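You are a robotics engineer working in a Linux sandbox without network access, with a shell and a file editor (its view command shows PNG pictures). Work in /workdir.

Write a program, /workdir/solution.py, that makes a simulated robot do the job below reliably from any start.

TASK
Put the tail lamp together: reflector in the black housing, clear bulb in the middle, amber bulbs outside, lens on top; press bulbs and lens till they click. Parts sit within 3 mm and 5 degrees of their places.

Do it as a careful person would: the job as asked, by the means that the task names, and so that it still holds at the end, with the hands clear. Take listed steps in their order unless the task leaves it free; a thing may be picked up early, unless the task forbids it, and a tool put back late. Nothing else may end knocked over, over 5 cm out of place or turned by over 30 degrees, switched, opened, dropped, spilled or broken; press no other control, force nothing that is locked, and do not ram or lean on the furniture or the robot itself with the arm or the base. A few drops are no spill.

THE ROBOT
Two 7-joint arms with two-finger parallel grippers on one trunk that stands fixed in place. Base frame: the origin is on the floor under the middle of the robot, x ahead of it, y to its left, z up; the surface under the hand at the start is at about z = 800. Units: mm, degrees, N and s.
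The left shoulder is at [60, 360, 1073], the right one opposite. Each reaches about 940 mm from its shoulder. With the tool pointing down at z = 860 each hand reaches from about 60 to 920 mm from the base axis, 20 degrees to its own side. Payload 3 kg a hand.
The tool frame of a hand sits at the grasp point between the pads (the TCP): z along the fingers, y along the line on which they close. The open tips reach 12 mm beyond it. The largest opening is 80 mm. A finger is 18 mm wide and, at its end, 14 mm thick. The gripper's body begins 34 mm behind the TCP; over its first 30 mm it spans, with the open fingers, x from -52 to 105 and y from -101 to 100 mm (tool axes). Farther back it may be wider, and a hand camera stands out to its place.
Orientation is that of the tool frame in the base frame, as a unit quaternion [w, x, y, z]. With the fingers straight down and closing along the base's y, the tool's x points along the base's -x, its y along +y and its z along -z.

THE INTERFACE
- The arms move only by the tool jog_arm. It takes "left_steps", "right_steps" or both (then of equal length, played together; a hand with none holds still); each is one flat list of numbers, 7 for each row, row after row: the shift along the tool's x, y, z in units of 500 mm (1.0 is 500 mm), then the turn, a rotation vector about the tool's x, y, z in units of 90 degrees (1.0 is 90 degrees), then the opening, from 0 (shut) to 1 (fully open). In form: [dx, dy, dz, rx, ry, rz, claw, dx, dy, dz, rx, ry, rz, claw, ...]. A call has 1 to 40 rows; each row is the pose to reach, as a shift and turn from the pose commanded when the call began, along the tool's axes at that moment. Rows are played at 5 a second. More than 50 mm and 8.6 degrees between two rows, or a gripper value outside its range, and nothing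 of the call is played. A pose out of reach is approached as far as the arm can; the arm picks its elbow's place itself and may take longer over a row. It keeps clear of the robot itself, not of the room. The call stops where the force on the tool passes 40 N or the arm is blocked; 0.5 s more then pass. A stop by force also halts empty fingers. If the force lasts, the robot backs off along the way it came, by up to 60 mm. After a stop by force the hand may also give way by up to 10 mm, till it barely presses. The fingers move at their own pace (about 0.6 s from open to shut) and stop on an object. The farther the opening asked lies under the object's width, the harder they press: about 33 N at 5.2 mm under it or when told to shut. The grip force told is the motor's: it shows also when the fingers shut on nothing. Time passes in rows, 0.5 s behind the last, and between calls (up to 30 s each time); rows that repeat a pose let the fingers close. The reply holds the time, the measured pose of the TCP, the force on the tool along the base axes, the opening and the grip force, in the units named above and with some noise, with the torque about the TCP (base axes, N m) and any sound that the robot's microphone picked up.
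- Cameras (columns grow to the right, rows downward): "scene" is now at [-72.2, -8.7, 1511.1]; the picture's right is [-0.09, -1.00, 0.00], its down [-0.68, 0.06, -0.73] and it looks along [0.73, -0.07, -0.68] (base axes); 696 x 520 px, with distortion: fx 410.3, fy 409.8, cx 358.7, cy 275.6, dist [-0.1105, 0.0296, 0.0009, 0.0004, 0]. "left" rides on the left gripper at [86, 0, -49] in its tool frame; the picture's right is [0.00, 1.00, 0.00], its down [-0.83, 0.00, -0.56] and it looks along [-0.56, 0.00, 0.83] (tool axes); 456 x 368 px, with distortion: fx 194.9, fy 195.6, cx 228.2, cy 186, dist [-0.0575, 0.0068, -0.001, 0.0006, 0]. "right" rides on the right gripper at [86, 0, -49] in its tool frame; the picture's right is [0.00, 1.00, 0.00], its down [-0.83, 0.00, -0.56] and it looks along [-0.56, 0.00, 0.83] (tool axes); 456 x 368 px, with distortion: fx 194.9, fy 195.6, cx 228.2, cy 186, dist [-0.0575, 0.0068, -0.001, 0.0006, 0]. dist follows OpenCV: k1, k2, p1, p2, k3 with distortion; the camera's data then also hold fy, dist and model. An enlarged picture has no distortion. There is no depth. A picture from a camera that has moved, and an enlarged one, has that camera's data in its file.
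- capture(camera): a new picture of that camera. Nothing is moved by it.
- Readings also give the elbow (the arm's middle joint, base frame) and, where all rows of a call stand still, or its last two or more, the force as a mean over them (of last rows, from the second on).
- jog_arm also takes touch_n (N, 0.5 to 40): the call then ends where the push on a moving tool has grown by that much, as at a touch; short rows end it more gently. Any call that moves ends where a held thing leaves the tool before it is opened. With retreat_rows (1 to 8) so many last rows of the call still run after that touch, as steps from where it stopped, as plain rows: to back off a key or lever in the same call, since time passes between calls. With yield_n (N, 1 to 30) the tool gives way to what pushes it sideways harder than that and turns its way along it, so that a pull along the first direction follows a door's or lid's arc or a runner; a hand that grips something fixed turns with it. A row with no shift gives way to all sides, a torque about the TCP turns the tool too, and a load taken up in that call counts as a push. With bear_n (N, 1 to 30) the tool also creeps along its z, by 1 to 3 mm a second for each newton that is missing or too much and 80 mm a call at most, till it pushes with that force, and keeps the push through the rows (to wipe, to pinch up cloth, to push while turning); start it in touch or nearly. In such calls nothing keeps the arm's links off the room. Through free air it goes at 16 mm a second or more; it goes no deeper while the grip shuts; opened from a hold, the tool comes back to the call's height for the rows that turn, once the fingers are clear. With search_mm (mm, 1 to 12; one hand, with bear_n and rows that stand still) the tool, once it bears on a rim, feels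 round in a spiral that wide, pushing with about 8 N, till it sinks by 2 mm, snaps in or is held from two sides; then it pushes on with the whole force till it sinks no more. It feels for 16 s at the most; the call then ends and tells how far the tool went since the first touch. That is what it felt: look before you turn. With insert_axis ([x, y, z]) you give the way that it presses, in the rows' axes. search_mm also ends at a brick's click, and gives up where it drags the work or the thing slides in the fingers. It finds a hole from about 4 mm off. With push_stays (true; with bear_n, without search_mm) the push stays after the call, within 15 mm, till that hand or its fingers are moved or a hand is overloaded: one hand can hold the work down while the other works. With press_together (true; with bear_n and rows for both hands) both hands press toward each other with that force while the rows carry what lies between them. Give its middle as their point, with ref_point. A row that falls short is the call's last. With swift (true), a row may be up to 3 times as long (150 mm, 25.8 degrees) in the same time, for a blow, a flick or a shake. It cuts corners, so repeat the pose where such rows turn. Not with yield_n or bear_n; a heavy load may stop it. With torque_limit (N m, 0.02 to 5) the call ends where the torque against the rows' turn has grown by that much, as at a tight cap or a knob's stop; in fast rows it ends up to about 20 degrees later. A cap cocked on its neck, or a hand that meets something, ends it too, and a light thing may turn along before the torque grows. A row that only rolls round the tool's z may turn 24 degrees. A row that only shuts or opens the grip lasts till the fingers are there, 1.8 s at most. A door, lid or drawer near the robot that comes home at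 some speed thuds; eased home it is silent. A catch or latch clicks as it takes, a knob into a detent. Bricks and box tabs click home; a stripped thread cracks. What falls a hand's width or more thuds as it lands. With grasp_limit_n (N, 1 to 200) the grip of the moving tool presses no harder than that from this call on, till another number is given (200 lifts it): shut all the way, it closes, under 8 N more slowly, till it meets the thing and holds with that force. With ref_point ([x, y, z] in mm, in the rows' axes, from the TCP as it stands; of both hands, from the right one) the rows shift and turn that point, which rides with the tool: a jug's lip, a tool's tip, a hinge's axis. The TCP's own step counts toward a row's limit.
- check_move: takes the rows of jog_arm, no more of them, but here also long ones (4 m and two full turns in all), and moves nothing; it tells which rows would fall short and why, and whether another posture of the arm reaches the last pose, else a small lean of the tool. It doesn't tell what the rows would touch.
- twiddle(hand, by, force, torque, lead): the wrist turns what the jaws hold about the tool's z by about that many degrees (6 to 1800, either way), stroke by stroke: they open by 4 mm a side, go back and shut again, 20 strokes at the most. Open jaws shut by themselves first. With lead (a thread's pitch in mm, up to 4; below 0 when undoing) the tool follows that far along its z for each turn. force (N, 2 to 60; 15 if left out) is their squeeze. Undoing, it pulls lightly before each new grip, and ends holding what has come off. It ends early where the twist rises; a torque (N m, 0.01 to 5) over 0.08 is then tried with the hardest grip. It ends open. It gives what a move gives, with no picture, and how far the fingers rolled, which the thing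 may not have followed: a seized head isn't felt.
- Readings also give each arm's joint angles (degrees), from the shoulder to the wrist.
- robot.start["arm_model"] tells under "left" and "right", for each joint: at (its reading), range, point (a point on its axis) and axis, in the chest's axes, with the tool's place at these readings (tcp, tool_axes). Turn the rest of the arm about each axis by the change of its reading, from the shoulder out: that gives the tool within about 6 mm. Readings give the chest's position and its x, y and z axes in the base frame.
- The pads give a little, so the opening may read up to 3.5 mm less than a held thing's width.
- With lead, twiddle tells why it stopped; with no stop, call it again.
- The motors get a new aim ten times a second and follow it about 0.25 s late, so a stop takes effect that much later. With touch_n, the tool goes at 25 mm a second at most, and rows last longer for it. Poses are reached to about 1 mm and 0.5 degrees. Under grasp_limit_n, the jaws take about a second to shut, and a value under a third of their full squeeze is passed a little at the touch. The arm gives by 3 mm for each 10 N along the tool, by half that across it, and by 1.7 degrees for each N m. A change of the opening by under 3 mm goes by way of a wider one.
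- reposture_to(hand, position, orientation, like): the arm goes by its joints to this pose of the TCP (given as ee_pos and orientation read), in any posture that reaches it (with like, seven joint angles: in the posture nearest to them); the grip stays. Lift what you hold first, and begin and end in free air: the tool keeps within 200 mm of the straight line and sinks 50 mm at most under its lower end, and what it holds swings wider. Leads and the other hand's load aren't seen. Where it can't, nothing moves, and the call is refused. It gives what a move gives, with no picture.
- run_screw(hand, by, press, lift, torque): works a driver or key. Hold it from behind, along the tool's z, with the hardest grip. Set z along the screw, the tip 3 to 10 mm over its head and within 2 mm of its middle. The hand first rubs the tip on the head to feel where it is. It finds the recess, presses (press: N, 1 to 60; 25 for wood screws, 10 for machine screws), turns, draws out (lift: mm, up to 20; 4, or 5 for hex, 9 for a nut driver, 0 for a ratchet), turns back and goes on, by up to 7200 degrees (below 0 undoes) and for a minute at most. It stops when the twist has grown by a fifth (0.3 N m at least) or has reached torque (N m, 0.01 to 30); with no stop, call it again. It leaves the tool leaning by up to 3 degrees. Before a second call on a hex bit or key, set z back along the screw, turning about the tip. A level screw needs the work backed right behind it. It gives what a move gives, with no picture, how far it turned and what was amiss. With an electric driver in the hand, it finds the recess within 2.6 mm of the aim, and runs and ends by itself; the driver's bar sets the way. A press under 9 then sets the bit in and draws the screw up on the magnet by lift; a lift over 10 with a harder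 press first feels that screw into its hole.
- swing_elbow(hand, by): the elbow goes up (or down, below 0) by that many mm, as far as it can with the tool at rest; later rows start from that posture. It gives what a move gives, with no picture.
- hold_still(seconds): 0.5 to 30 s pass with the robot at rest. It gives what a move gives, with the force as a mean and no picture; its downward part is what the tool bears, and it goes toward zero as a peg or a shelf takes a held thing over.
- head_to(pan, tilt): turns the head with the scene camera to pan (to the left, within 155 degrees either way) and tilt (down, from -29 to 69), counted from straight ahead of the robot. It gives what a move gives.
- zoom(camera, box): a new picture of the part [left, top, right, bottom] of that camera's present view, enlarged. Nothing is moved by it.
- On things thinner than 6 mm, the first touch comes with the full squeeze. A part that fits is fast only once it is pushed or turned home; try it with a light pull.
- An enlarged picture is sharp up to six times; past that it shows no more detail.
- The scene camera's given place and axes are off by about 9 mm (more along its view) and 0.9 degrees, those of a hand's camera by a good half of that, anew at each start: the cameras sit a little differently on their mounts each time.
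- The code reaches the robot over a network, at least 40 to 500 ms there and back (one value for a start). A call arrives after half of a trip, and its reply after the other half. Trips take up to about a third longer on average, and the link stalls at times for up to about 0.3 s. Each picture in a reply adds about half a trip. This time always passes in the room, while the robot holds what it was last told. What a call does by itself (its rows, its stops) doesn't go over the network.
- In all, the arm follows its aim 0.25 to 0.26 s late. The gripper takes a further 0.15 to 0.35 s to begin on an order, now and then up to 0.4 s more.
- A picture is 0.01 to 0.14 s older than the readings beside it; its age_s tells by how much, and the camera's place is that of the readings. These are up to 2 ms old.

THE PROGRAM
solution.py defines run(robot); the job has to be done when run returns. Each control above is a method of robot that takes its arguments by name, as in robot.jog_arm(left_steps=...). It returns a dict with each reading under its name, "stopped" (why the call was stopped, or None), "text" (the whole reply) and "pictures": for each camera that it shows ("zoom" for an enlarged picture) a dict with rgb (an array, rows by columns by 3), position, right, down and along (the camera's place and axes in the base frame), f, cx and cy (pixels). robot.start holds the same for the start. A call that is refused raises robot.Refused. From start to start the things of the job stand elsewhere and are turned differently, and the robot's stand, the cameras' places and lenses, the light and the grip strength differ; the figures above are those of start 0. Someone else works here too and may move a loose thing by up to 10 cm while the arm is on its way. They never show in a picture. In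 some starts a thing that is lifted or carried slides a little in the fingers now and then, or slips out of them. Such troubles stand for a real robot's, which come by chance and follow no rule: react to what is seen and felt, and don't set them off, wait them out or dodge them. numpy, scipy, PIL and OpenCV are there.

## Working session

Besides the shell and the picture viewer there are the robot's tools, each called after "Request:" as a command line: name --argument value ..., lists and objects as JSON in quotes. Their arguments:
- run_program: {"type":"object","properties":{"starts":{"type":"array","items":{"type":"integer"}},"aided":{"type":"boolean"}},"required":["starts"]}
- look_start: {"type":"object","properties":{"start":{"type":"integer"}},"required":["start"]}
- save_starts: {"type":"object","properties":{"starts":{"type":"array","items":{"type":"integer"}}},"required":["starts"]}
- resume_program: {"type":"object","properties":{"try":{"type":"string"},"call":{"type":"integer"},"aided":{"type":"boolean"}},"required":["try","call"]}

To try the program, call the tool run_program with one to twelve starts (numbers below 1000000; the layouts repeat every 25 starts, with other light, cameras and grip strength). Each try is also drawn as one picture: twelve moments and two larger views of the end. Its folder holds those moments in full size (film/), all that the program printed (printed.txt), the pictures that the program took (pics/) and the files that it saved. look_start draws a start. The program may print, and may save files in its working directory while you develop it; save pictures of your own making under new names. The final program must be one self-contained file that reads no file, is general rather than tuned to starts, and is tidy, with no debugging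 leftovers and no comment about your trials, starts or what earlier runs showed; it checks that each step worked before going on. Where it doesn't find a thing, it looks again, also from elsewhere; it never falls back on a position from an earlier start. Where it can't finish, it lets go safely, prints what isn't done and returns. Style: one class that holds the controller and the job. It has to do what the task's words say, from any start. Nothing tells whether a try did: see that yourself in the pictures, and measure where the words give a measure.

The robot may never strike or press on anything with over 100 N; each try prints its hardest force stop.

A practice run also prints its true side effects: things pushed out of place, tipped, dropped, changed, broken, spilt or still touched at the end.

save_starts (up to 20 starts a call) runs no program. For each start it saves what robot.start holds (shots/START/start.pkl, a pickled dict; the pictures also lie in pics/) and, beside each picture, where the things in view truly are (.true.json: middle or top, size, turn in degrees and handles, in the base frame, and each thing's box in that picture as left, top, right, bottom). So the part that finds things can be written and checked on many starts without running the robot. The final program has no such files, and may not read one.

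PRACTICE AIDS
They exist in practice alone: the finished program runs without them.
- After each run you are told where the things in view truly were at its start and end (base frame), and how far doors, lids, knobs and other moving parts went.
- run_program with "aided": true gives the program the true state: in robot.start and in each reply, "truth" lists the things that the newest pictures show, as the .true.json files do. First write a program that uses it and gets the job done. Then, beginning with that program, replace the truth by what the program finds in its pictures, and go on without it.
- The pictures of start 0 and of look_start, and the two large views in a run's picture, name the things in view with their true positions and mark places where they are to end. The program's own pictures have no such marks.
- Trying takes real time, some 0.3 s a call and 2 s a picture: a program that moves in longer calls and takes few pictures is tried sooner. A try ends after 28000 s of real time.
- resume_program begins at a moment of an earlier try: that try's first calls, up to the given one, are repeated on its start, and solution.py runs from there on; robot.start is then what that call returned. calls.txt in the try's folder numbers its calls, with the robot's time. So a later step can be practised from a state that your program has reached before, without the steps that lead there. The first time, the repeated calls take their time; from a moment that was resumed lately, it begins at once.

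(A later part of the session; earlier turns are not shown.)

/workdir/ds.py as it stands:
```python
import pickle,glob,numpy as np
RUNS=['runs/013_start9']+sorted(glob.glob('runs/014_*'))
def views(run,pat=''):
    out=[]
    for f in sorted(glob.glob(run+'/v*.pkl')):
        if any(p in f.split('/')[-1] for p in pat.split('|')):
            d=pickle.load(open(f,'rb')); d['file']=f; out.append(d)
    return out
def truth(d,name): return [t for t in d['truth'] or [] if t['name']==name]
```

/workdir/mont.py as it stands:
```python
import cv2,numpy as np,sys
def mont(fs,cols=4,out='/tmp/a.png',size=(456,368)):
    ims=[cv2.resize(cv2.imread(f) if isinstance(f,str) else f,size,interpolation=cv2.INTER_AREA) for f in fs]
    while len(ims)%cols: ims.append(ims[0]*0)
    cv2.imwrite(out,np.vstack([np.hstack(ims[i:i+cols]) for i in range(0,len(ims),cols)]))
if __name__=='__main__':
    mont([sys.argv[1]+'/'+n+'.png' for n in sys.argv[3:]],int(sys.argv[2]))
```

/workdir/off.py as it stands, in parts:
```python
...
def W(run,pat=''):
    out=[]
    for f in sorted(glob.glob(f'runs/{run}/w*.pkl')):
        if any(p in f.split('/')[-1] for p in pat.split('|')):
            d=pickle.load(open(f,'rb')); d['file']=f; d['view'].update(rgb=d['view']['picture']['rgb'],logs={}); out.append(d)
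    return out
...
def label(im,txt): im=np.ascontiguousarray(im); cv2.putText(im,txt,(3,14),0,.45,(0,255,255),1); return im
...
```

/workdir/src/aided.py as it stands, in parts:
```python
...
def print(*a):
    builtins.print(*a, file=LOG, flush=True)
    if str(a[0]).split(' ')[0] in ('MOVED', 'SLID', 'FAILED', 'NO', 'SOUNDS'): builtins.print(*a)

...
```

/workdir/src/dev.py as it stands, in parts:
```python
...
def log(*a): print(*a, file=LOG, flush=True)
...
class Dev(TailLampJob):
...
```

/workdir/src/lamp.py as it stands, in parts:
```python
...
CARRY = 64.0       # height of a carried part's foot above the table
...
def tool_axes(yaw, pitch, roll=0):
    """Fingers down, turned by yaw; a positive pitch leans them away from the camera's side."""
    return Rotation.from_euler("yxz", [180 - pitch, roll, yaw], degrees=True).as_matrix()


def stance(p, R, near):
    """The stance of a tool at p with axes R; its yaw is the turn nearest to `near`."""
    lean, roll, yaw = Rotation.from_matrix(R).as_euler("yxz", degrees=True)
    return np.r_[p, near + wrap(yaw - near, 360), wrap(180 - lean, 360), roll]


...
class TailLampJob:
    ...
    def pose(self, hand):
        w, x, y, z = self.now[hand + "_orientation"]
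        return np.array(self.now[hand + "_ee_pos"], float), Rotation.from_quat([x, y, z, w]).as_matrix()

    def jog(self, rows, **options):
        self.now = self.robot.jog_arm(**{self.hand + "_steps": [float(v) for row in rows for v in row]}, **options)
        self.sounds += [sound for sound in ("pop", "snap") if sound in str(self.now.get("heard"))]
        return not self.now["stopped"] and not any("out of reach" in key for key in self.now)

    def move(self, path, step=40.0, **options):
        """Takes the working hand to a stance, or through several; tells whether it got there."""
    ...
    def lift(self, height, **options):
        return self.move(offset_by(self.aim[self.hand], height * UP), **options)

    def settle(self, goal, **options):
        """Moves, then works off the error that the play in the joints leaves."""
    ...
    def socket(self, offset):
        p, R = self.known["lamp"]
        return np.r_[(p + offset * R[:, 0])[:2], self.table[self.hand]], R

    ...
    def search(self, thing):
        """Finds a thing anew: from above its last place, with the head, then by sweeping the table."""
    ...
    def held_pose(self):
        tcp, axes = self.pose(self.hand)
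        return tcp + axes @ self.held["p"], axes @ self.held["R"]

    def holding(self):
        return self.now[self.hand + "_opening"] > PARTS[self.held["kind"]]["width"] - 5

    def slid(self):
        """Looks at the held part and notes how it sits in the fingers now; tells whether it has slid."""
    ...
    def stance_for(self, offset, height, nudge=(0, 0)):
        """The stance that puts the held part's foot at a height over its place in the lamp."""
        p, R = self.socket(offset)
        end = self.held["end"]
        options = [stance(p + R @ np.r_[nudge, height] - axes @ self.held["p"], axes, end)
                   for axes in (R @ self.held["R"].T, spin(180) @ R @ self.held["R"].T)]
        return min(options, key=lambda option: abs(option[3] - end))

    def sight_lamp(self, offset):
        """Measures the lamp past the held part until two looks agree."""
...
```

Request:
run_program --starts '[218,224]' --aided true

```text
start 218: the program ran to its end; ended at 83 s after 57 calls; force stops 0; side effects: lamp reflector is still touched; picture: runs/021_start218/film.png
truly, at the start (base frame, mm): tail lamp housing middle [732.0, -165.0, 812.0], turned -84.0 degrees; lamp reflector middle [628.0, 35.0, 813.0], turned -86.0 degrees; amber bulb middle [710.0, 68.0, 830.0], turned -92.0 degrees; clear bulb middle [709.0, 24.0, 830.0], turned -92.0 degrees; amber bulb middle [711.0, 112.0, 830.0], turned -92.0 degrees; tail lamp lens middle [614.0, -250.0, 815.0], turned -71.0 degrees; bulb block middle [710.0, 68.0, 809.0], turned -92.0 degrees; used spark plug middle [840.0, -251.0, 810.0], turned -102.0 degrees; new spark plug middle [840.0, -303.0, 810.0], turned -82.0 degrees; long engine bolt middle [839.0, -110.0, 808.0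], turned -80.0 degrees; vice jaw middle [950.0, 144.0, 868.0], slid to 36.0 (shut 0.0, open 60.0); vice handle middle [950.0, 153.0, 852.0], turned to 3240.0 degrees (shut 0.0, open 5400.0); blue rag middle [866.0, -392.0, 803.0], its own corners [[794.0, -336.0, 803.0], [814.0, -464.0, 803.0], [940.0, -448.0, 805.0], [921.0, -320.0, 804.0]], 100% lying open; wire brush middle [930.0, -200.0, 820.0], turned -87.0 degrees; battery pack latch middle [844.0, -500.0, 831.0], turned to -0.0 degrees (shut 0.0, open 14.0)
truly, at the end (base frame, mm): tail lamp housing middle [728.0, -161.0, 812.0], turned -84.0 degrees; lamp reflector middle [727.0, -161.0, 832.0], turned -84.0 degrees; amber bulb middle [710.0, 68.0, 830.0], turned -92.0 degrees; clear bulb middle [709.0, 24.0, 830.0], turned -92.0 degrees; amber bulb middle [711.0, 112.0, 830.0], turned -92.0 degrees; tail lamp lens middle [614.0, -250.0, 815.0], turned -71.0 degrees; long engine bolt middle [839.0, -110.0, 808.0], turned -80.0 degrees; used spark plug middle [840.0, -251.0, 810.0], turned -102.0 degrees; bulb block middle [710.0, 68.0, 809.0], turned -92.0 degrees; new spark plug middle [840.0, -303.0, 810.0], turned -82.0 degrees; wire brush middle [930.0, -200.0, 820.0], turned -87.0 degrees; blue rag middle [866.0, -392.0, 803.0], its own corners [[794.0, -336.0, 803.0], [814.0, -464.0, 803.0], [940.0, -448.0, 805.0], [921.0, -320.0, 804.0]], 100% lying open; drive boss middle [1020.0, -100.0, 837.0], turned -90.0 degrees; vice jaw middle [950.0, 144.0, 868.0], slid to 36.0 (shut 0.0, open 60.0); vice handle middle [950.0, 153.0, 852.0], turned to 3240.0 degrees (shut 0.0, open 5400.0); battery pack middle [900.0, -500.0, 822.0], turned -90.0 degrees
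truly, parts that move: vice jaw slides from 0 (shut) to 60 (open) mm: 36 at the start, 36 to 36 on the way, 36 at the end; vice handle turns from 0 (shut) to 5400 (open) degrees: 3240 at the start, 3240 to 3240 on the way, 3240 at the end; battery pack latch turns from 0 (shut) to 14 (open) degrees: -0 at the start, -0 to -0 on the way, -0 at the end; spark plug tester button slides from 0 (shut) to 3 (open) mm: -0 at the start, -0 to -0 on the way, -0 at the end; contact arm of the spark plug tester turns from 0 (shut) to 108 (open) degrees: 108 at the start, 108 to 108 on the way, 108 at the end
~~~^^
  File "solution.py", line 813, in run
    self.fit(kind, offset)
    ~~~~~~~~^^^^^^^^^^^^^^
  File "solution.py", line 866, in g
    try: r = f(self, *a, **k)
             ~^^^^^^^^^^^^^^^
  File "solution.py", line 789, in fit
    if self.lower_in(offset):
       ~~~~~~~~~~~~~^^^^^^^^
  File "solution.py", line 866, in g
    try: r = f(self, *a, **k)
             ~^^^^^^^^^^^^^^^
  File "solution.py", line 721, in lower_in
    if (self.corner_first() if kind == "reflector" else
        ~~~~~~~~~~~~~~~~~^^
  File "solution.py", line 924, in corner_first
    raise Stop()
<run_path>.Stop

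[] t=83 cpu=23 pics=26

start 224: the program ran to its end; ended at 92 s after 54 calls; force stops 0; side effects: lamp reflector is still touched; picture: runs/021_start224/film.png
truly, at the start (base frame, mm): tail lamp housing middle [657.0, -117.0, 812.0], turned -96.0 degrees; lamp reflector middle [538.0, 17.0, 813.0], turned -123.0 degrees; amber bulb middle [657.0, 56.0, 830.0], turned -96.0 degrees; clear bulb middle [652.0, 12.0, 830.0], turned -96.0 degrees; amber bulb middle [662.0, 99.0, 830.0], turned -96.0 degrees; tail lamp lens middle [571.0, -302.0, 815.0], turned 103.0 degrees; vice jaw middle [850.0, 144.0, 868.0], slid to 36.0 (shut 0.0, open 60.0); vice handle middle [850.0, 153.0, 852.0], turned to 3240.0 degrees (shut 0.0, open 5400.0); bulb block middle [657.0, 56.0, 809.0], turned -96.0 degrees; long engine bolt middle [739.0, -110.0, 808.0], turned -80.0 degrees; used spark plug middle [740.0, -251.0, 810.0], turned -102.0 degrees; new spark plug middle [740.0, -303.0, 810.0], turned -82.0 degrees; wire brush middle [830.0, -200.0, 820.0], turned -87.0 degrees
truly, at the end (base frame, mm): tail lamp housing middle [656.0, -115.0, 812.0], turned -96.0 degrees; lamp reflector middle [653.0, -114.0, 841.0], turned -96.0 degrees; amber bulb middle [657.0, 56.0, 830.0], turned -96.0 degrees; clear bulb middle [652.0, 12.0, 830.0], turned -96.0 degrees; amber bulb middle [662.0, 99.0, 830.0], turned -96.0 degrees; long engine bolt middle [739.0, -110.0, 808.0], turned -80.0 degrees; bulb block middle [657.0, 56.0, 809.0], turned -96.0 degrees; used spark plug middle [740.0, -251.0, 810.0], turned -102.0 degrees; new spark plug middle [740.0, -303.0, 810.0], turned -82.0 degrees; wire brush middle [830.0, -200.0, 820.0], turned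 -87.0 degrees; vice jaw middle [850.0, 144.0, 868.0], slid to 36.0 (shut 0.0, open 60.0); vice handle middle [850.0, 153.0, 852.0], turned to 3240.0 degrees (shut 0.0, open 5400.0); drive boss middle [920.0, -100.0, 837.0], turned -90.0 degrees; blue rag middle [766.0, -392.0, 803.0], its own corners [[694.0, -336.0, 803.0], [714.0, -464.0, 803.0], [840.0, -448.0, 805.0], [821.0, -320.0, 804.0]], 100% lying open; square steel bar offcut middle [1020.0, -140.0, 837.0], turned -90.0 degrees; spark plug tester button middle [972.0, -306.0, 863.0], slid to -0.0 (shut 0.0, open 3.0)
truly, parts that move: vice jaw slides from 0 (shut) to 60 (open) mm: 36 at the start, 36 to 36 on the way, 36 at the end; vice handle turns from 0 (shut) to 5400 (open) degrees: 3240 at the start, 3240 to 3240 on the way, 3240 at the end; battery pack latch turns from 0 (shut) to 14 (open) degrees: -0 at the start, -0 to -0 on the way, -0 at the end; spark plug tester button slides from 0 (shut) to 3 (open) mm: -0 at the start, -0 to -0 on the way, -0 at the end; contact arm of the spark plug tester turns from 0 (shut) to 108 (open) degrees: 108 at the start, 108 to 108 on the way, 108 at the end
~~~^^
  File "solution.py", line 813, in run
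    self.fit(kind, offset)
    ~~~~~~~~^^^^^^^^^^^^^^
  File "solution.py", line 866, in g
    try: r = f(self, *a, **k)
             ~^^^^^^^^^^^^^^^
  File "solution.py", line 789, in fit
    if self.lower_in(offset):
       ~~~~~~~~~~~~~^^^^^^^^
  File "solution.py", line 866, in g
    try: r = f(self, *a, **k)
             ~^^^^^^^^^^^^^^^
  File "solution.py", line 721, in lower_in
    if (self.corner_first() if kind == "reflector" else
        ~~~~~~~~~~~~~~~~~^^
  File "solution.py", line 924, in corner_first
    raise Stop()
<run_path>.Stop

['slid reflector'] t=91 cpu=27 pics=23
```

```bash
cd /workdir && for r in 021_start218 021_start224; do sed -n '/left to/,$p' runs/$r/log.txt | cut -c1-170 | head -30; done; python - <<'EOF'
from off import *
ims=[]
for r in ('021_start218','021_start224'):
    L=[d for d in W(r) if d['hand']=='left']
    for d in L:
        print(d['file'],[ (t['name'],t['centre'],t['yaw'],t['foot_top_z'], t.get('tilt')) for t in d['truth'] if 'housing' in t['name'] or 'reflector' in t['name']])
        ims.append(label(d['view']['rgb'][...,::-1].copy(),d['file'][9:22]))
mont(ims,4,size=(456,368),out='/tmp/a.png')
EOF
```

```text
left to [645.03  32.99 963.94] -59.04264269881158
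    71.7 l  [644.0, 32.1, 963.1] F [0.2, 0.0, -0.7] M [0.0, -0.03, -0.01] op 79.7 0.0 q47 114.8 -51.0   
    73.0 r {'touch_n': 4} [731.9, -167.7, 861.9] F [-0.2, -0.5, -0.2] M [-0.03, 0.01, 0.01] op 48.9 17.9 q47 99.4 -80.8   
    pic 21 fit:reflector_lower_in
    76.1 r {'touch_n': 5} [732.2, -168.3, 849.2] F [-0.2, 0.4, 0.5] M [0.0, 0.0, -0.02] op 48.9 18.0 q47 99.2 -81.8   
   want [ 732.04 -168.03  849.84   96.22   -3.12   -9.4 ]
    pic 22 fit:reflector_lower_in
    78.5 r {'touch_n': 5} [725.0, -161.7, 850.4] F [0.8, -0.6, 3.1] M [0.01, 0.0, 0.01] op 48.9 17.3 q47 100.5 -80.9   
   want [ 724.9  -162.24  849.84   96.22   -3.12   -9.4 ]
    pic 23 fit:reflector_lower_in
    80.0 r {'touch_n': 5} [726.3, -161.9, 849.0] F [0.1, -0.7, 4.9] M [0.06, 0.06, -0.02] op 48.9 17.8 q47 97.7 -82.3   
   want [ 725.93 -162.15  847.44   96.08   -2.11   -6.43]
    pic 24 fit:reflector_lower_in
    81.4 r {'touch_n': 5} [726.3, -162.1, 843.8] F [0.5, -0.3, -0.2] M [-0.02, 0.0, 0.01] op 48.9 18.4 q47 95.0 -83.4   
   want [ 726.87 -162.03  844.87   95.99   -1.09   -3.37]
    pic 25 fit:reflector_lower_in
    82.9 r {'touch_n': 5} [727.3, -161.6, 842.1] F [-0.4, -0.1, 0.1] M [-0.03, 0.03, -0.04] op 48.9 17.8 q47 91.9 -84.3   
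   want [ 727.63 -161.88  842.3    95.96   -0.09   -0.4 ]
    pic 26 fit:reflector_lower_in
Traceback (most recent call last):
  File "solution.py", line 894, in run
    try: job.run()
         ~~~~~~~^^
  File "solution.py", line 813, in run
    self.fit(kind, offset)
    ~~~~~~~~^^^^^^^^^^^^^^
  File "solution.py", line 866, in g
    try: r = f(self, *a, **k)
             ~^^^^^^^^^^^^^^^
  File "solution.py", line 789, in fit
left to [618.51  93.49 965.12] -71.34922979584823
    79.2 l  [618.4, 90.2, 965.4] F [-0.1, 0.9, -0.2] M [0.01, -0.03, 0.01] op 79.9 0.0 q47 121.2 -76.6   
    80.9 r {'touch_n': 4} [655.0, -116.4, 870.6] F [0.0, -0.3, 0.1] M [-0.01, -0.03, 0.0] op 48.4 17.8 q47 110.0 -78.3   
    81.9 r {'touch_n': 4} [656.5, -117.5, 870.0] F [-0.3, 0.4, -0.1] M [0.01, -0.02, -0.03] op 48.4 18.1 q47 109.6 -78.1   
    83.0 r {'touch_n': 4} [655.3, -118.8, 870.5] F [0.2, 0.9, 0.6] M [0.0, -0.05, 0.02] op 48.4 17.6 q47 110.0 -78.0   
    84.0 r {'touch_n': 4} [655.3, -118.7, 870.5] F [0.5, -0.5, -0.4] M [0.0, -0.05, 0.0] op 48.4 17.8 q47 110.0 -78.0   
    85.1 r {'touch_n': 4} [655.3, -118.7, 870.5] F [-0.7, -0.4, -0.8] M [-0.01, 0.03, 0.0] op 48.4 17.5 q47 110.0 -78.0   
    pic 21 fit:reflector_lower_in
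    88.3 r {'touch_n': 5} [656.1, -119.6, 858.0] F [-0.5, -0.4, -0.5] M [-0.01, 0.02, 0.02] op 48.4 18.1 q47 109.8 -79.0   
   want [ 655.87 -118.69  857.55   83.71   -3.44   -8.69]
    pic 22 fit:reflector_lower_in
    91.2 r {'touch_n': 5} [650.3, -112.3, 857.8] F [-0.4, -0.3, 0.5] M [-0.02, -0.01, 0.02] op 48.4 17.5 q47 110.3 -78.0 stopped in row 9 (right hand): the force  
   want [ 650.13 -111.51  857.55   83.71   -3.44   -8.69]
    pic 23 fit:reflector_lower_in
Traceback (most recent call last):
  File "solution.py", line 894, in run
    try: job.run()
         ~~~~~~~^^
  File "solution.py", line 813, in run
    self.fit(kind, offset)
    ~~~~~~~~^^^^^^^^^^^^^^
  File "solution.py", line 866, in g
    try: r = f(self, *a, **k)
             ~^^^^^^^^^^^^^^^
  File "solution.py", line 789, in fit
    if self.lower_in(offset):
       ~~~~~~~~~~~~~^^^^^^^^
  File "solution.py", line 866, in g
    try: r = f(self, *a, **k)
             ~^^^^^^^^^^^^^^^
runs/021_start218/w021_fit:reflector_lower_in.pkl [('tail lamp housing', [732.0, -165.0, 812.0], -84.0, [800.0, 824.0], 0), ('lamp reflector', [733.0, -168.0, 852.0], -84.0, [831.0, 872.0], 10)]
runs/021_start218/w022_fit:reflector_lower_in.pkl [('tail lamp housing', [732.0, -165.0, 812.0], -84.0, [800.0, 824.0], 0), ('lamp reflector', [734.0, -168.0, 839.0], -84.0, [819.0, 860.0], 9)]
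runs/021_start218/w023_fit:reflector_lower_in.pkl [('tail lamp housing', [730.0, -162.0, 812.0], -84.0, [800.0, 824.0], 0), ('lamp reflector', [727.0, -162.0, 841.0], -84.0, [820.0, 861.0], 9)]
runs/021_start218/w024_fit:reflector_lower_in.pkl [('tail lamp housing', [730.0, -162.0, 812.0], -84.0, [800.0, 824.0], 0), ('lamp reflector', [727.0, -162.0, 839.0], -84.0, [821.0, 857.0], 6)]
runs/021_start218/w025_fit:reflector_lower_in.pkl [('tail lamp housing', [728.0, -162.0, 812.0], -84.0, [800.0, 824.0], 0), ('lamp reflector', [727.0, -162.0, 834.0], -84.0, [818.0, 850.0], 3)]
runs/021_start218/w026_fit:reflector_lower_in.pkl [('tail lamp housing', [728.0, -161.0, 812.0], -84.0, [800.0, 824.0], 0), ('lamp reflector', [727.0, -161.0, 832.0], -84.0, [819.0, 845.0], 0)]
runs/021_start224/w021_fit:reflector_lower_in.pkl [('tail lamp housing', [657.0, -117.0, 812.0], -96.0, [800.0, 824.0], 0), ('lamp reflector', [658.0, -120.0, 853.0], -97.0, [832.0, 874.0], 9)]
runs/021_start224/w022_fit:reflector_lower_in.pkl [('tail lamp housing', [657.0, -117.0, 812.0], -96.0, [800.0, 824.0], 0), ('lamp reflector', [659.0, -121.0, 841.0], -96.0, [820.0, 862.0], 9)]
runs/021_start224/w023_fit:reflector_lower_in.pkl [('tail lamp housing', [656.0, -115.0, 812.0], -96.0, [800.0, 824.0], 0), ('lamp reflector', [653.0, -114.0, 841.0], -96.0, [820.0, 861.0], 9)]
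```

View /tmp/a.png

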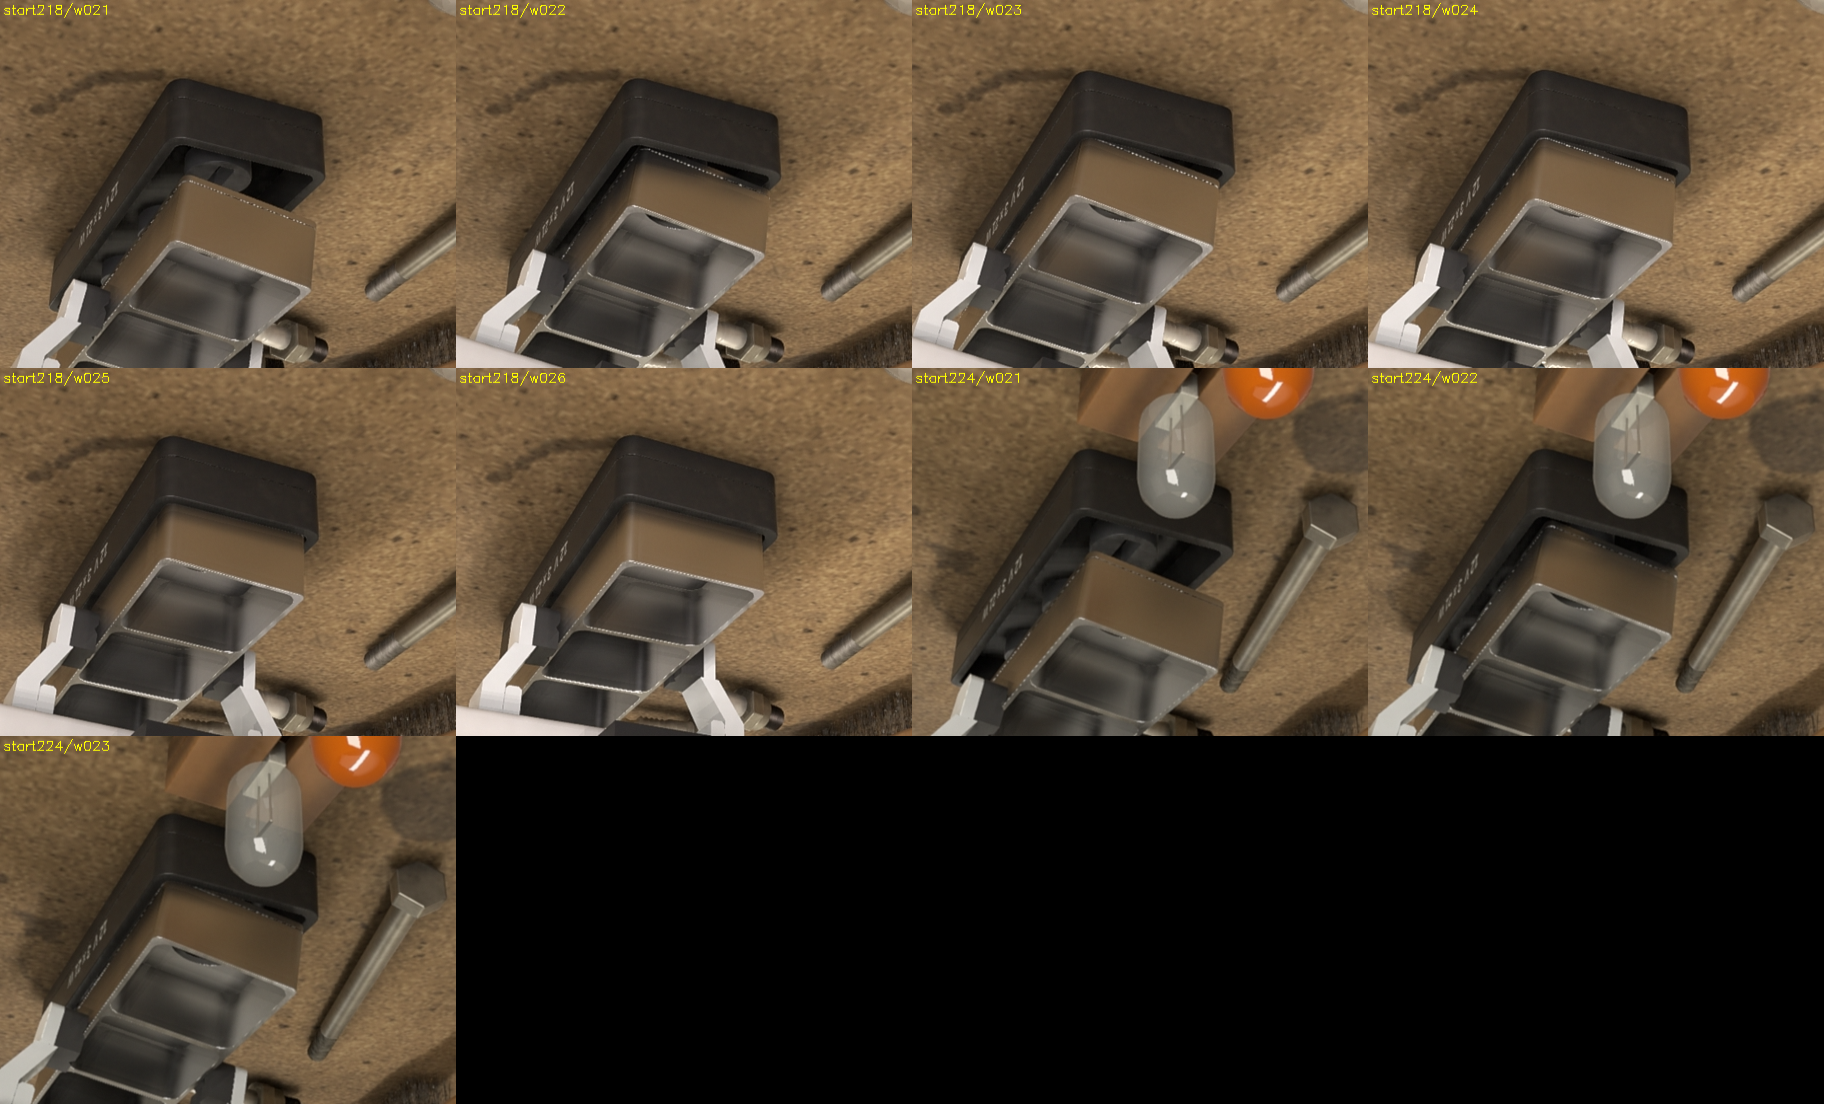

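```bash
cd /workdir && cat > src/exp2.py <<'EOF'

class Stop(Exception): pass
def tilted(self, legs, roll, pitch, sign, err, touch):
    p, R = self.socket(0)
    level = self.stance_for(0, 0, err)
    corner = p + R @ [75.5 * sign, 24.5 * sign, 0]
    rim = 24
    path = []
    for tilt, push, height in legs:
        turn = Rotation.from_rotvec(R @ [-roll * tilt * sign, pitch * tilt * sign, 0], degrees=True).as_matrix()
        tcp = corner + turn @ (level[:3] - corner) + R @ [push * sign, push * sign, rim + height]
        path.append(stance(tcp, turn @ tool_axes(*level[3:]), level[3]))
    return self.settle(path[0], step=3, touch_n=4) and self.move(path[1:], step=1.2, touch_n=touch)
def lower_in(self, offset):
    rng = np.random.default_rng(1); res = {}
    for i in range(18):
        self.sight_lamp(0); self.slid()
        before = self.known['lamp'][0]
        self.move(self.stance_for(0, CARRY), step=25); self.move(self.stance_for(0, 34), step=10, touch_n=4); self.slid()
        if not self.holding(): break
        s = i % 6; sign = 1 if (i // 6 + i) % 2 == 0 else -1
        a = rng.uniform(0, 2 * np.pi); err = 0.8 * np.array([np.cos(a), np.sin(a)])
        log('#### strategy', s, err)
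        down = lambda: self.lift(self.stance_for(0, 13.5)[2] - self.aim[self.hand][2], step=1.5, touch_n=4)
        if s == 0: ok = tilted(self, ((1, -3, 8), (1, -3, -4.5), (1, 1, -4.5), (0, 1, -4.5)), 9, 3, sign, err, 12) and down()
        if s == 1: ok = tilted(self, ((1, -4.5, 8), (1, -4.5, -4.5), (1, 2, -4.5), (0, 3.5, -4.5)), 9, 3, sign, err, 12) and down()
        if s == 2: ok = tilted(self, ((1, -3, 8), (1, -3, -3), (0, 1.5, -3)), 5, 2, sign, err, 12) and down()
        if s == 3: ok = tilted(self, ((1, -3, 8), (1, -3, -6), (1, 1.2, -6), (0, 1.2, -6)), 10, 6, sign, err, 12) and down()
        if s in (4, 5):
            self.settle(self.stance_for(0, 26.5, err), step=5, touch_n=4)
            ok = down()
            if not ok:
                row = [0] * 6 + [0]
                if s == 4: self.jog([row] * 2, bear_n=8, search_mm=3)
                else:
                    self.jog([[r * np.cos(t) / 500, r * np.sin(t) / 500, 0, 0, 0, 0, 0] for r, t in zip(np.linspace(.5, 2.5, 24), np.arange(24) * 0.8)] + [row], bear_n=2)
                log(self.now['text'][-500:]); log({k: v for k, v in self.now.items() if not k.startswith(('left', 'right', 'pict', 'text', 'truth', 'chest'))})
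                self.aim[self.hand] = stance(*self.pose(self.hand), self.aim[self.hand][3]); ok = 'w'
        h = self.held_pose()[0][2] - self.table[self.hand]
        log('#### result', s, ok, h); res.setdefault(s, []).append((ok, round(float(h))))
        self.lift(30, step=5)
    print(res)
    raise RuntimeError('x')
Dev.lower_in = lower_in
EOF
cat src/lamp.py src/dev.py src/exp2.py > solution.py; python -m py_compile solution.py
```

```text
(no output)
```

Request:
run_program --starts '[218,224,222,223]' --aided true

```text
start 218: the program ran to its end; ended at 468 s after 289 calls; force stops 0; side effects: none; picture: runs/022_start218/film.png
truly, at the start (base frame, mm): tail lamp housing middle [732.0, -165.0, 812.0], turned -84.0 degrees; lamp reflector middle [628.0, 35.0, 813.0], turned -86.0 degrees; amber bulb middle [710.0, 68.0, 830.0], turned -92.0 degrees; clear bulb middle [709.0, 24.0, 830.0], turned -92.0 degrees; amber bulb middle [711.0, 112.0, 830.0], turned -92.0 degrees; tail lamp lens middle [614.0, -250.0, 815.0], turned -71.0 degrees; bulb block middle [710.0, 68.0, 809.0], turned -92.0 degrees; used spark plug middle [840.0, -251.0, 810.0], turned -102.0 degrees; new spark plug middle [840.0, -303.0, 810.0], turned -82.0 degrees; long engine bolt middle [839.0, -110.0, 808.0], turned -80.0 degrees; vice jaw middle [950.0, 144.0, 868.0], slid to 36.0 (shut 0.0, open 60.0); vice handle middle [950.0, 153.0, 852.0], turned to 3240.0 degrees (shut 0.0, open 5400.0); blue rag middle [866.0, -392.0, 803.0], its own corners [[794.0, -336.0, 803.0], [814.0, -464.0, 803.0], [940.0, -448.0, 805.0], [921.0, -320.0, 804.0]], 100% lying open; wire brush middle [930.0, -200.0, 820.0], turned -87.0 degrees; battery pack latch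 middle [844.0, -500.0, 831.0], turned to -0.0 degrees (shut 0.0, open 14.0)
truly, at the end (base frame, mm): tail lamp housing middle [731.0, -166.0, 812.0], turned -86.0 degrees; lamp reflector middle [627.0, 35.0, 813.0], turned -87.0 degrees; amber bulb middle [710.0, 68.0, 830.0], turned -92.0 degrees; clear bulb middle [709.0, 24.0, 830.0], turned -92.0 degrees; amber bulb middle [711.0, 112.0, 830.0], turned -92.0 degrees; tail lamp lens middle [614.0, -250.0, 815.0], turned -71.0 degrees
truly, parts that move: vice jaw slides from 0 (shut) to 60 (open) mm: 36 at the start, 36 to 36 on the way, 36 at the end; vice handle turns from 0 (shut) to 5400 (open) degrees: 3240 at the start, 3240 to 3240 on the way, 3240 at the end; battery pack latch turns from 0 (shut) to 14 (open) degrees: -0 at the start, -0 to -0 on the way, -0 at the end; spark plug tester button slides from 0 (shut) to 3 (open) mm: -0 at the start, -0 to -0 on the way, -0 at the end; contact arm of the spark plug tester turns from 0 (shut) to 108 (open) degrees: 108 at the start, 108 to 108 on the way, 108 at the end
{0: [(True, 14), (True, 13), (True, 13)], 1: [(True, 14), (True, 14), (True, 14)], 2: [(True, 14), (True, 14), (True, 14)], 3: [(True, 14), (True, 14), (True, 14)], 4: [(True, 14), (True, 14), (True, 14)], 5: [(True, 13), (True, 14), (True, 14)]}
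Stopped: x. Not fitted: reflector, clear, amber, amber, lens
['retry reflector', 'slid reflector', 'retry reflector', 'retry reflector', 'retry reflector', 'retry reflector', 'retry reflector', 'retry reflector', 'retry reflector', 'retry reflector', 'retry reflector', 'retry reflector', 'retry reflector', 'retry reflector', 'retry reflector', 'retry reflector', 'retry reflector', 'retry reflector'] t=468 cpu=74 pics=72

start 224: the program ran to its end; ended at 203 s after 116 calls; force stops 0; side effects: none; picture: runs/022_start224/film.png
truly, at the start (base frame, mm): tail lamp housing middle [657.0, -117.0, 812.0], turned -96.0 degrees; lamp reflector middle [538.0, 17.0, 813.0], turned -123.0 degrees; amber bulb middle [657.0, 56.0, 830.0], turned -96.0 degrees; clear bulb middle [652.0, 12.0, 830.0], turned -96.0 degrees; amber bulb middle [662.0, 99.0, 830.0], turned -96.0 degrees; tail lamp lens middle [571.0, -302.0, 815.0], turned 103.0 degrees; vice jaw middle [850.0, 144.0, 868.0], slid to 36.0 (shut 0.0, open 60.0); vice handle middle [850.0, 153.0, 852.0], turned to 3240.0 degrees (shut 0.0, open 5400.0); bulb block middle [657.0, 56.0, 809.0], turned -96.0 degrees; long engine bolt middle [739.0, -110.0, 808.0], turned -80.0 degrees; used spark plug middle [740.0, -251.0, 810.0], turned -102.0 degrees; new spark plug middle [740.0, -303.0, 810.0], turned -82.0 degrees; wire brush middle [830.0, -200.0, 820.0], turned -87.0 degrees
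truly, at the end (base frame, mm): tail lamp housing middle [658.0, -121.0, 812.0], turned -98.0 degrees; lamp reflector middle [535.0, -106.0, 813.0], turned -101.0 degrees; amber bulb middle [657.0, 56.0, 830.0], turned -96.0 degrees; clear bulb middle [652.0, 12.0, 830.0], turned -96.0 degrees; amber bulb middle [662.0, 99.0, 830.0], turned -96.0 degrees; tail lamp lens middle [571.0, -302.0, 815.0], turned 103.0 degrees
truly, parts that move: vice jaw slides from 0 (shut) to 60 (open) mm: 36 at the start, 36 to 36 on the way, 36 at the end; vice handle turns from 0 (shut) to 5400 (open) degrees: 3240 at the start, 3240 to 3240 on the way, 3240 at the end; battery pack latch turns from 0 (shut) to 14 (open) degrees: -0 at the start, -0 to -0 on the way, -0 at the end; spark plug tester button slides from 0 (shut) to 3 (open) mm: -0 at the start, -0 to -0 on the way, -0 at the end; contact arm of the spark plug tester turns from 0 (shut) to 108 (open) degrees: 108 at the start, 108 to 108 on the way, 108 at the end
{0: [(True, 14)], 1: [(True, 12)], 2: [(True, 15)], 3: [(True, 13)], 4: [(True, 13)]}
Stopped: x. Not fitted: reflector, clear, amber, amber, lens
['retry reflector', 'retry reflector', 'retry reflector', 'slid reflector', 'retry reflector', 'slid reflector', 'STOP stopped in row 7 (right hand): the held thing left the tool; the commanded pose ', 'thud', 'retry reflector', 'slid reflector'] t=203 cpu=40 pics=35

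start 222: the program ran to its end; ended at 509 s after 313 calls; force stops 0; side effects: none; picture: runs/022_start222/film.png
truly, at the start (base frame, mm): tail lamp housing middle [722.0, -177.0, 812.0], turned -78.0 degrees; lamp reflector middle [596.0, 24.0, 813.0], turned -103.0 degrees; amber bulb middle [714.0, 34.0, 830.0], turned -108.0 degrees; clear bulb middle [701.0, -8.0, 830.0], turned -108.0 degrees; amber bulb middle [728.0, 75.0, 830.0], turned -108.0 degrees; tail lamp lens middle [606.0, -170.0, 815.0], turned -103.0 degrees; bulb block middle [714.0, 34.0, 809.0], turned -108.0 degrees; vice jaw middle [950.0, 144.0, 868.0], slid to 36.0 (shut 0.0, open 60.0); vice handle middle [950.0, 153.0, 852.0], turned to 3240.0 degrees (shut 0.0, open 5400.0)
truly, at the end (base frame, mm): tail lamp housing middle [721.0, -178.0, 812.0], turned -85.0 degrees; lamp reflector middle [597.0, 24.0, 813.0], turned -103.0 degrees; amber bulb middle [714.0, 34.0, 830.0], turned -108.0 degrees; clear bulb middle [701.0, -8.0, 830.0], turned -108.0 degrees; amber bulb middle [728.0, 75.0, 830.0], turned -108.0 degrees; tail lamp lens middle [606.0, -170.0, 815.0], turned -103.0 degrees
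truly, parts that move: vice jaw slides from 0 (shut) to 60 (open) mm: 36 at the start, 36 to 36 on the way, 36 at the end; vice handle turns from 0 (shut) to 5400 (open) degrees: 3240 at the start, 3240 to 3240 on the way, 3240 at the end; battery pack latch turns from 0 (shut) to 14 (open) degrees: -0 at the start, -0 to -0 on the way, -0 at the end; spark plug tester button slides from 0 (shut) to 3 (open) mm: -0 at the start, -0 to -0 on the way, -0 at the end; contact arm of the spark plug tester turns from 0 (shut) to 108 (open) degrees: 108 at the start, 108 to 108 on the way, 108 at the end
{0: [(True, 12), (True, 13), (True, 13)], 1: [(True, 13), (True, 13), (True, 13)], 2: [(True, 14), (True, 13), (True, 14)], 3: [(True, 14), (True, 14), (True, 13)], 4: [(True, 13), ('w', 12), (True, 13)], 5: [(True, 13), (True, 13), (True, 14)]}
Stopped: x. Not fitted: reflector, clear, amber, amber, lens
['retry reflector', 'retry reflector', 'retry reflector', 'retry reflector', 'retry reflector', 'retry reflector', 'retry reflector', 'retry reflector', 'retry reflector', 'retry reflector', 'retry reflector', 'retry reflector', 'retry reflector', 'retry reflector', 'retry reflector', 'retry reflector', 'retry reflector'] t=509 cpu=74 pics=72

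start 223: the program ran to its end; ended at 514 s after 293 calls; force stops 0; side effects: none; picture: runs/022_start223/film.png
truly, at the start (base frame, mm): tail lamp housing middle [769.0, -21.0, 812.0], turned -80.0 degrees; lamp reflector middle [643.0, 105.0, 813.0], turned -113.0 degrees; amber bulb middle [772.0, 156.0, 830.0], turned -59.0 degrees; clear bulb middle [795.0, 118.0, 830.0], turned -59.0 degrees; amber bulb middle [749.0, 193.0, 830.0], turned -59.0 degrees; tail lamp lens middle [636.0, -131.0, 815.0], turned -97.0 degrees; bulb block middle [772.0, 156.0, 809.0], turned -59.0 degrees; new spark plug middle [890.0, -203.0, 810.0], turned -82.0 degrees; used spark plug middle [890.0, -151.0, 810.0], turned -102.0 degrees
truly, at the end (base frame, mm): tail lamp housing middle [774.0, -22.0, 812.0], turned -84.0 degrees; lamp reflector middle [643.0, 107.0, 813.0], turned -113.0 degrees; amber bulb middle [772.0, 156.0, 830.0], turned -59.0 degrees; clear bulb middle [795.0, 118.0, 830.0], turned -59.0 degrees; amber bulb middle [749.0, 193.0, 830.0], turned -59.0 degrees; tail lamp lens middle [636.0, -131.0, 815.0], turned -97.0 degrees
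truly, parts that move: battery pack latch turns from 0 (shut) to 14 (open) degrees: -0 at the start, -0 to -0 on the way, -0 at the end; contact arm of the spark plug tester turns from 0 (shut) to 108 (open) degrees: 108 at the start, 108 to 108 on the way, 108 at the end; vice jaw slides from 0 (shut) to 60 (open) mm: 36 at the start, 36 to 36 on the way, 36 at the end; vice handle turns from 0 (shut) to 5400 (open) degrees: 3240 at the start, 3240 to 3240 on the way, 3240 at the end
{0: [(True, 15), (True, 14), (True, 13)], 1: [(True, 14), (True, 14), (True, 13)], 2: [(True, 14), (True, 14), (True, 14)], 3: [(False, 45), (True, 14), (False, 44)], 4: [(True, 14), (True, 13), (True, 14)], 5: [(True, 14), ('w', 13), (True, 13)]}
Stopped: x. Not fitted: reflector, clear, amber, amber, lens
['retry reflector', 'retry reflector', 'retry reflector', 'REACH', 'retry reflector', 'retry reflector', 'retry reflector', 'retry reflector', 'retry reflector', 'retry reflector', 'slid reflector', 'retry reflector', 'retry reflector', 'retry reflector', 'retry reflector', 'retry reflector', 'retry reflector', 'REACH', 'retry reflector', 'retry reflector'] t=514 cpu=75 pics=73
```

```bash
cd /workdir && python - <<'EOF'
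import re
for r in ('022_start222','022_start223'):
    L=open(f'runs/{r}/log.txt').read().split('\n')
    for i,l in enumerate(L):
        if l.startswith('#### result') and ' w ' in l:
            j=max(k for k in range(i) if L[k].startswith('#### strategy'))
            print('\n'.join(x[:420] for x in L[j-9:i+8]))
            print()
EOF
python - <<'EOF'
import re,numpy as np
for r in ('022_start218','022_start222','022_start223'):
    L=open(f'/workdir/runs/{r}/log.txt').read().split('\n'); last=None; s=None; out={}
    for l in L:
        m=re.search(r'match housing \(135.*\[(.*)\] yaw(\S+)\)',l)
        if m:
            p=np.array([float(x) for x in m[1].split()][:2]+[float(m[2])])
            if s is not None: out.setdefault(s,[]).append((round(float(np.linalg.norm((p-last)[:2])),1),round(float(p[2]-last[2]),1))); s=None
            last=p
        if l.startswith('#### strategy'): s=int(l.split()[2])
    print(r,out)
EOF
```

```text
      match reflector (12, 2, 10) (0.60 [ 599.24 -196.79  901.5 ] yaw99.8) tilt0.1 []
< slid False
    306.8 r  [720.6, -177.5, 890.3] F [0.6, 0.1, -0.2] M [0.02, -0.01, -0.03] op 48.5 18.0 q47 94.9 -93.2   
    308.8 r {'touch_n': 4} [721.4, -178.8, 860.0] F [-0.2, 0.1, -0.8] M [0.01, 0.05, 0.03] op 48.5 17.6 q47 94.7 -93.8   
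> slid ()
    pic 51 fit:reflector_slid
      match reflector (1, 2, 0) (0.62 [ 720.95 -179.05  835.53] yaw99.1) tilt0.2 []
      match reflector (12, 2, 10) (0.65 [ 721.1  -178.95  835.68] yaw98.8) tilt0.5 []
< slid False
#### strategy 4 [ 0.02 -0.8 ]
    310.4 r {'touch_n': 4} [723.7, -177.8, 853.1] F [-0.1, -0.2, -0.4] M [0.04, 0.0, 0.01] op 48.5 17.5 q47 94.0 -93.8   
    311.4 r {'touch_n': 4} [723.3, -176.6, 851.4] F [-0.2, 0.8, -0.4] M [-0.03, -0.01, 0.02] op 48.5 17.7 q47 94.0 -93.8   
    312.3 r {'touch_n': 4} [723.2, -176.2, 851.1] F [-0.4, -0.9, -0.6] M [-0.01, -0.02, -0.02] op 48.5 17.8 q47 93.8 -93.3   
    313.3 r {'touch_n': 4} [723.4, -175.1, 849.9] F [-0.6, 0.2, -0.8] M [0.03, -0.01, -0.02] op 48.5 17.5 q47 93.7 -93.2   
    314.3 r {'touch_n': 4} [723.1, -176.3, 850.0] F [0.2, -0.3, -0.5] M [0.0, -0.01, 0.01] op 48.5 17.7 q47 93.7 -93.6   
    315.5 r {'touch_n': 4} [723.3, -174.5, 848.1] F [0.4, 0.0, 0.6] M [0.04, -0.01, -0.04] op 48.5 17.6 q47 93.5 -93.5 stopped in row 3 (right hand): the force  
    333.5 r {'bear_n': 8, 'search_mm': 3} [720.4, -175.9, 836.2] F [0.7, -1.7, 8.8] M [-0.14, 0.19, 0.16] op 48.5 17.8 q47 94.2 -92.6   
e: [0.7, -1.7, 8.8]
right_mean force: [0.01, -0.06, 7.18]
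right_moment: [-0.14, 0.19, 0.16]
right_opening: 48.5
right_finger_force: 17.8
right_joint angles: [29.5, 42.2, -16.2, 94.2, 15.8, 45.7, -92.6]
right_elbow: [308.3, -246.7, 1255.2]
right joints allow a turn about the tool's z of: [230.0, -150.0]
the right tool went since the first touch: [-2.7, -1.3, 0.0]
chest position: [-0.1, 0.0, 1073.1]
chest axes: [[1.0, 0.0, 0.0001], [0.0, 1.0, 0.0], [-0.0001, 0.0, 1.0]]
head pan, tilt: [-5.9, 42.0]
{'stopped': None, 'time_s': 333.5, 'the right tool went since the first touch': [-2.7, -1.3, 0.0], 'head pan, tilt': [-5.9, 42.0]}
#### result 4 w 12.202958868463838
    335.5 r  [718.2, -175.4, 861.1] F [0.2, 0.1, -0.2] M [-0.02, 0.03, 0.01] op 48.5 17.8 q47 95.2 -91.7   
> sight_lamp (0)
    336.9 r  [718.7, -174.1, 896.1] F [0.6, -0.4, -1.0] M [0.0, -0.03, -0.01] op 48.5 17.7 q47 94.8 -90.8   
    338.8 r  [597.3, -192.9, 923.7] F [0.0, -0.9, -0.8] M [-0.01, 0.02, -0.03] op 48.5 18.3 q47 124.1 -86.0   
    pic 52 fit:reflector_sight_lamp
      match housing (135, 135, 0) (0.69 [ 719.27 -175.12  799.53] yaw98.4) tilt0.0 [0.42, 0.2]
      match housing (6, 6, 0) (0.69 [ 719.29 -175.15  799.53] yaw98.4) tilt0.0 []

      match reflector (12, 2, 10) (0.54 [643.99 -37.74 902.83] yaw97.8) tilt0.3 []
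< slid False
    341.6 r  [769.2, -26.5, 887.6] F [0.4, -0.3, 0.1] M [0.01, 0.03, 0.01] op 48.6 18.4 q47 62.3 -73.0   
    343.7 r {'touch_n': 4} [769.0, -25.5, 859.0] F [0.8, 0.6, -0.8] M [-0.04, 0.01, 0.03] op 48.6 18.5 q47 62.4 -73.1   
> slid ()
    pic 54 fit:reflector_slid
      match reflector (1, 2, 0) (0.54 [767.76 -22.09 833.35] yaw97.7) tilt0.3 []
      match reflector (12, 2, 10) (0.58 [767.93 -23.   833.88] yaw97.7) tilt0.5 []
< slid False
#### strategy 5 [-0.78 -0.19]
    345.6 r {'touch_n': 4} [770.1, -26.3, 851.2] F [0.6, -0.2, -0.8] M [0.0, 0.07, 0.04] op 48.6 18.2 q47 61.9 -73.3   
    346.7 r {'touch_n': 4} [769.0, -25.2, 851.0] F [-0.4, 0.4, -0.3] M [-0.02, -0.02, -0.01] op 48.6 18.7 q47 62.1 -73.2   
    347.8 r {'touch_n': 4} [769.0, -25.2, 850.7] F [-0.4, -0.7, -0.7] M [0.0, 0.0, 0.01] op 48.6 18.6 q47 62.1 -73.2   
    348.9 r {'touch_n': 4} [770.2, -25.7, 851.0] F [0.9, -0.2, -0.2] M [0.01, -0.04, 0.0] op 48.6 18.4 q47 60.9 -73.3   
    350.8 r {'touch_n': 4} [771.3, -24.2, 848.4] F [-1.0, 0.4, 0.6] M [-0.02, 0.02, -0.03] op 48.6 18.7 q47 60.4 -73.4 stopped in row 5 (right hand): the force  
    356.5 r {'bear_n': 2} [771.1, -23.5, 837.7] F [0.5, -1.9, 3.1] M [-0.09, 0.09, 0.05] op 48.6 18.3 q47 60.1 -73.3   
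59.0]
right_ee_pos: [771.1, -23.5, 837.7]
right_orientation: [-0.056, 0.75, -0.656, -0.062]
right_wrist_force: [0.5, -1.9, 3.1]
right_moment: [-0.09, 0.09, 0.05]
right_opening: 48.6
right_finger_force: 18.3
right_joint angles: [14.7, 61.0, 15.1, 60.1, -4.7, 57.3, -73.3]
right_elbow: [359.3, -261.8, 1155.3]
right joints allow a turn about the tool's z of: [210.0, -150.0]
chest position: [0.1, 0.0, 1073.2]
chest axes: [[1.0, 0.0, 0.0], [0.0, 1.0, 0.0], [0.0, 0.0, 1.0]]
head pan, tilt: [-6.0, 42.0]
{'stopped': None, 'time_s': 356.5, 'head pan, tilt': [-6.0, 42.0]}
#### result 5 w 12.986769884970727
    358.6 r  [771.5, -22.9, 865.0] F [0.6, -0.2, 0.2] M [0.03, 0.01, 0.0] op 48.6 18.0 q47 60.2 -73.1   
> sight_lamp (0)
    360.1 r  [770.8, -22.9, 899.0] F [0.7, 0.6, -0.5] M [-0.01, 0.06, 0.05] op 48.6 17.8 q47 60.4 -72.8   
    362.2 r  [645.9, -41.9, 929.2] F [0.2, 0.7, -0.2] M [-0.02, -0.02, 0.01] op 48.6 18.6 q47 102.5 -71.0   
    pic 55 fit:reflector_sight_lamp
      match housing (135, 135, 0) (0.68 [769.59 -20.44 799.08] yaw97.3) tilt0.0 [0.42, 0.38]
      match housing (6, 6, 0) (0.68 [769.6  -20.45 799.08] yaw97.4) tilt0.0 []

022_start218 {0: [(0.5, 0.0), (1.6, -0.2), (1.8, -0.1)], 1: [(4.3, -0.5), (4.8, 0.0), (5.6, 0.1)], 2: [(3.3, -0.4), (2.0, -0.5), (3.0, -0.2)], 3: [(1.4, -0.2), (2.9, -0.1), (1.6, -0.1)], 4: [(1.2, -0.2), (0.6, -0.1), (0.8, 0.0)], 5: [(0.7, -0.1), (1.3, 0.1)]}
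022_start222 {0: [(1.0, -0.1), (1.9, -0.4), (2.0, -0.5)], 1: [(4.8, -0.1), (4.8, -0.2), (4.3, -0.5)], 2: [(4.2, -0.5), (3.3, -0.2), (3.0, -0.5)], 3: [(2.1, -0.6), (1.6, -0.7), (1.9, -0.2)], 4: [(0.0, 0.0), (2.8, -0.7), (0.6, -0.5)], 5: [(1.0, -0.4), (2.1, -0.5)]}
022_start223 {0: [(1.9, -0.2), (3.1, -0.3), (1.2, -0.3)], 1: [(4.6, -0.5), (5.0, 0.1), (7.4, -0.4)], 2: [(1.8, -0.1), (3.0, -0.1), (1.2, -0.4)], 3: [(0.4, -0.1), (1.4, -0.2), (0.4, 0.1)], 4: [(1.3, -0.4), (1.9, -0.2), (1.2, -0.6)], 5: [(0.8, 0.0), (1.3, -0.4)]}
```

```bash
cd /workdir && python - <<'EOF'
s=open('src/exp2.py').read()
a=s.index("        s = i % 6"); b=s.index("        h = self.held_pose()")
s=s[:a]+'''        s = i % 4; sign = 1 if (i // 4 + i) % 2 == 0 else -1
        if s == 0: a = rng.uniform(0, 2 * np.pi); err = 1.7 * np.array([np.cos(a), np.sin(a)])
        log('#### strategy', s, err)
        down = lambda t=4: self.lift(self.stance_for(0, 13.5)[2] - self.aim[self.hand][2], step=1.5, touch_n=t)
        if s == 0: ok = tilted(self, ((1, -3.5, 8), (1, -3.5, -4), (1, 1.5, -4), (0, 1.5, -4)), 7, 2.5, sign, err * sign, 12) and down()
        if s == 1: ok = tilted(self, ((1, -3.5, 8), (1, -3.5, -3), (0, 2, -3)), 5, 2, sign, err * sign, 12) and down()
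        if s in (2, 3):
            self.settle(self.stance_for(0, 26.5, err), step=5, touch_n=4)
            ok = down(12 if s == 2 else 4)
            if not ok and s == 3:
                row = [0] * 6 + [0]
                self.jog([[r * np.cos(t) / 500, r * np.sin(t) / 500, 0, 0, 0, 0, 0] for r, t in zip(np.linspace(.5, 3, 24), np.arange(24) * 0.8)] + [row], bear_n=2)
                self.aim[self.hand] = stance(*self.pose(self.hand), self.aim[self.hand][3]); ok = 'w'
'''+s[b:]
s=s.replace('range(18)','range(20)').replace('default_rng(1)','default_rng(int(self.known["lamp"][0][0]))')
open('src/exp3.py','w').write(s)
EOF
cat src/lamp.py src/dev.py src/exp3.py > solution.py; python -m py_compile solution.py
```

```text
(no output)
```

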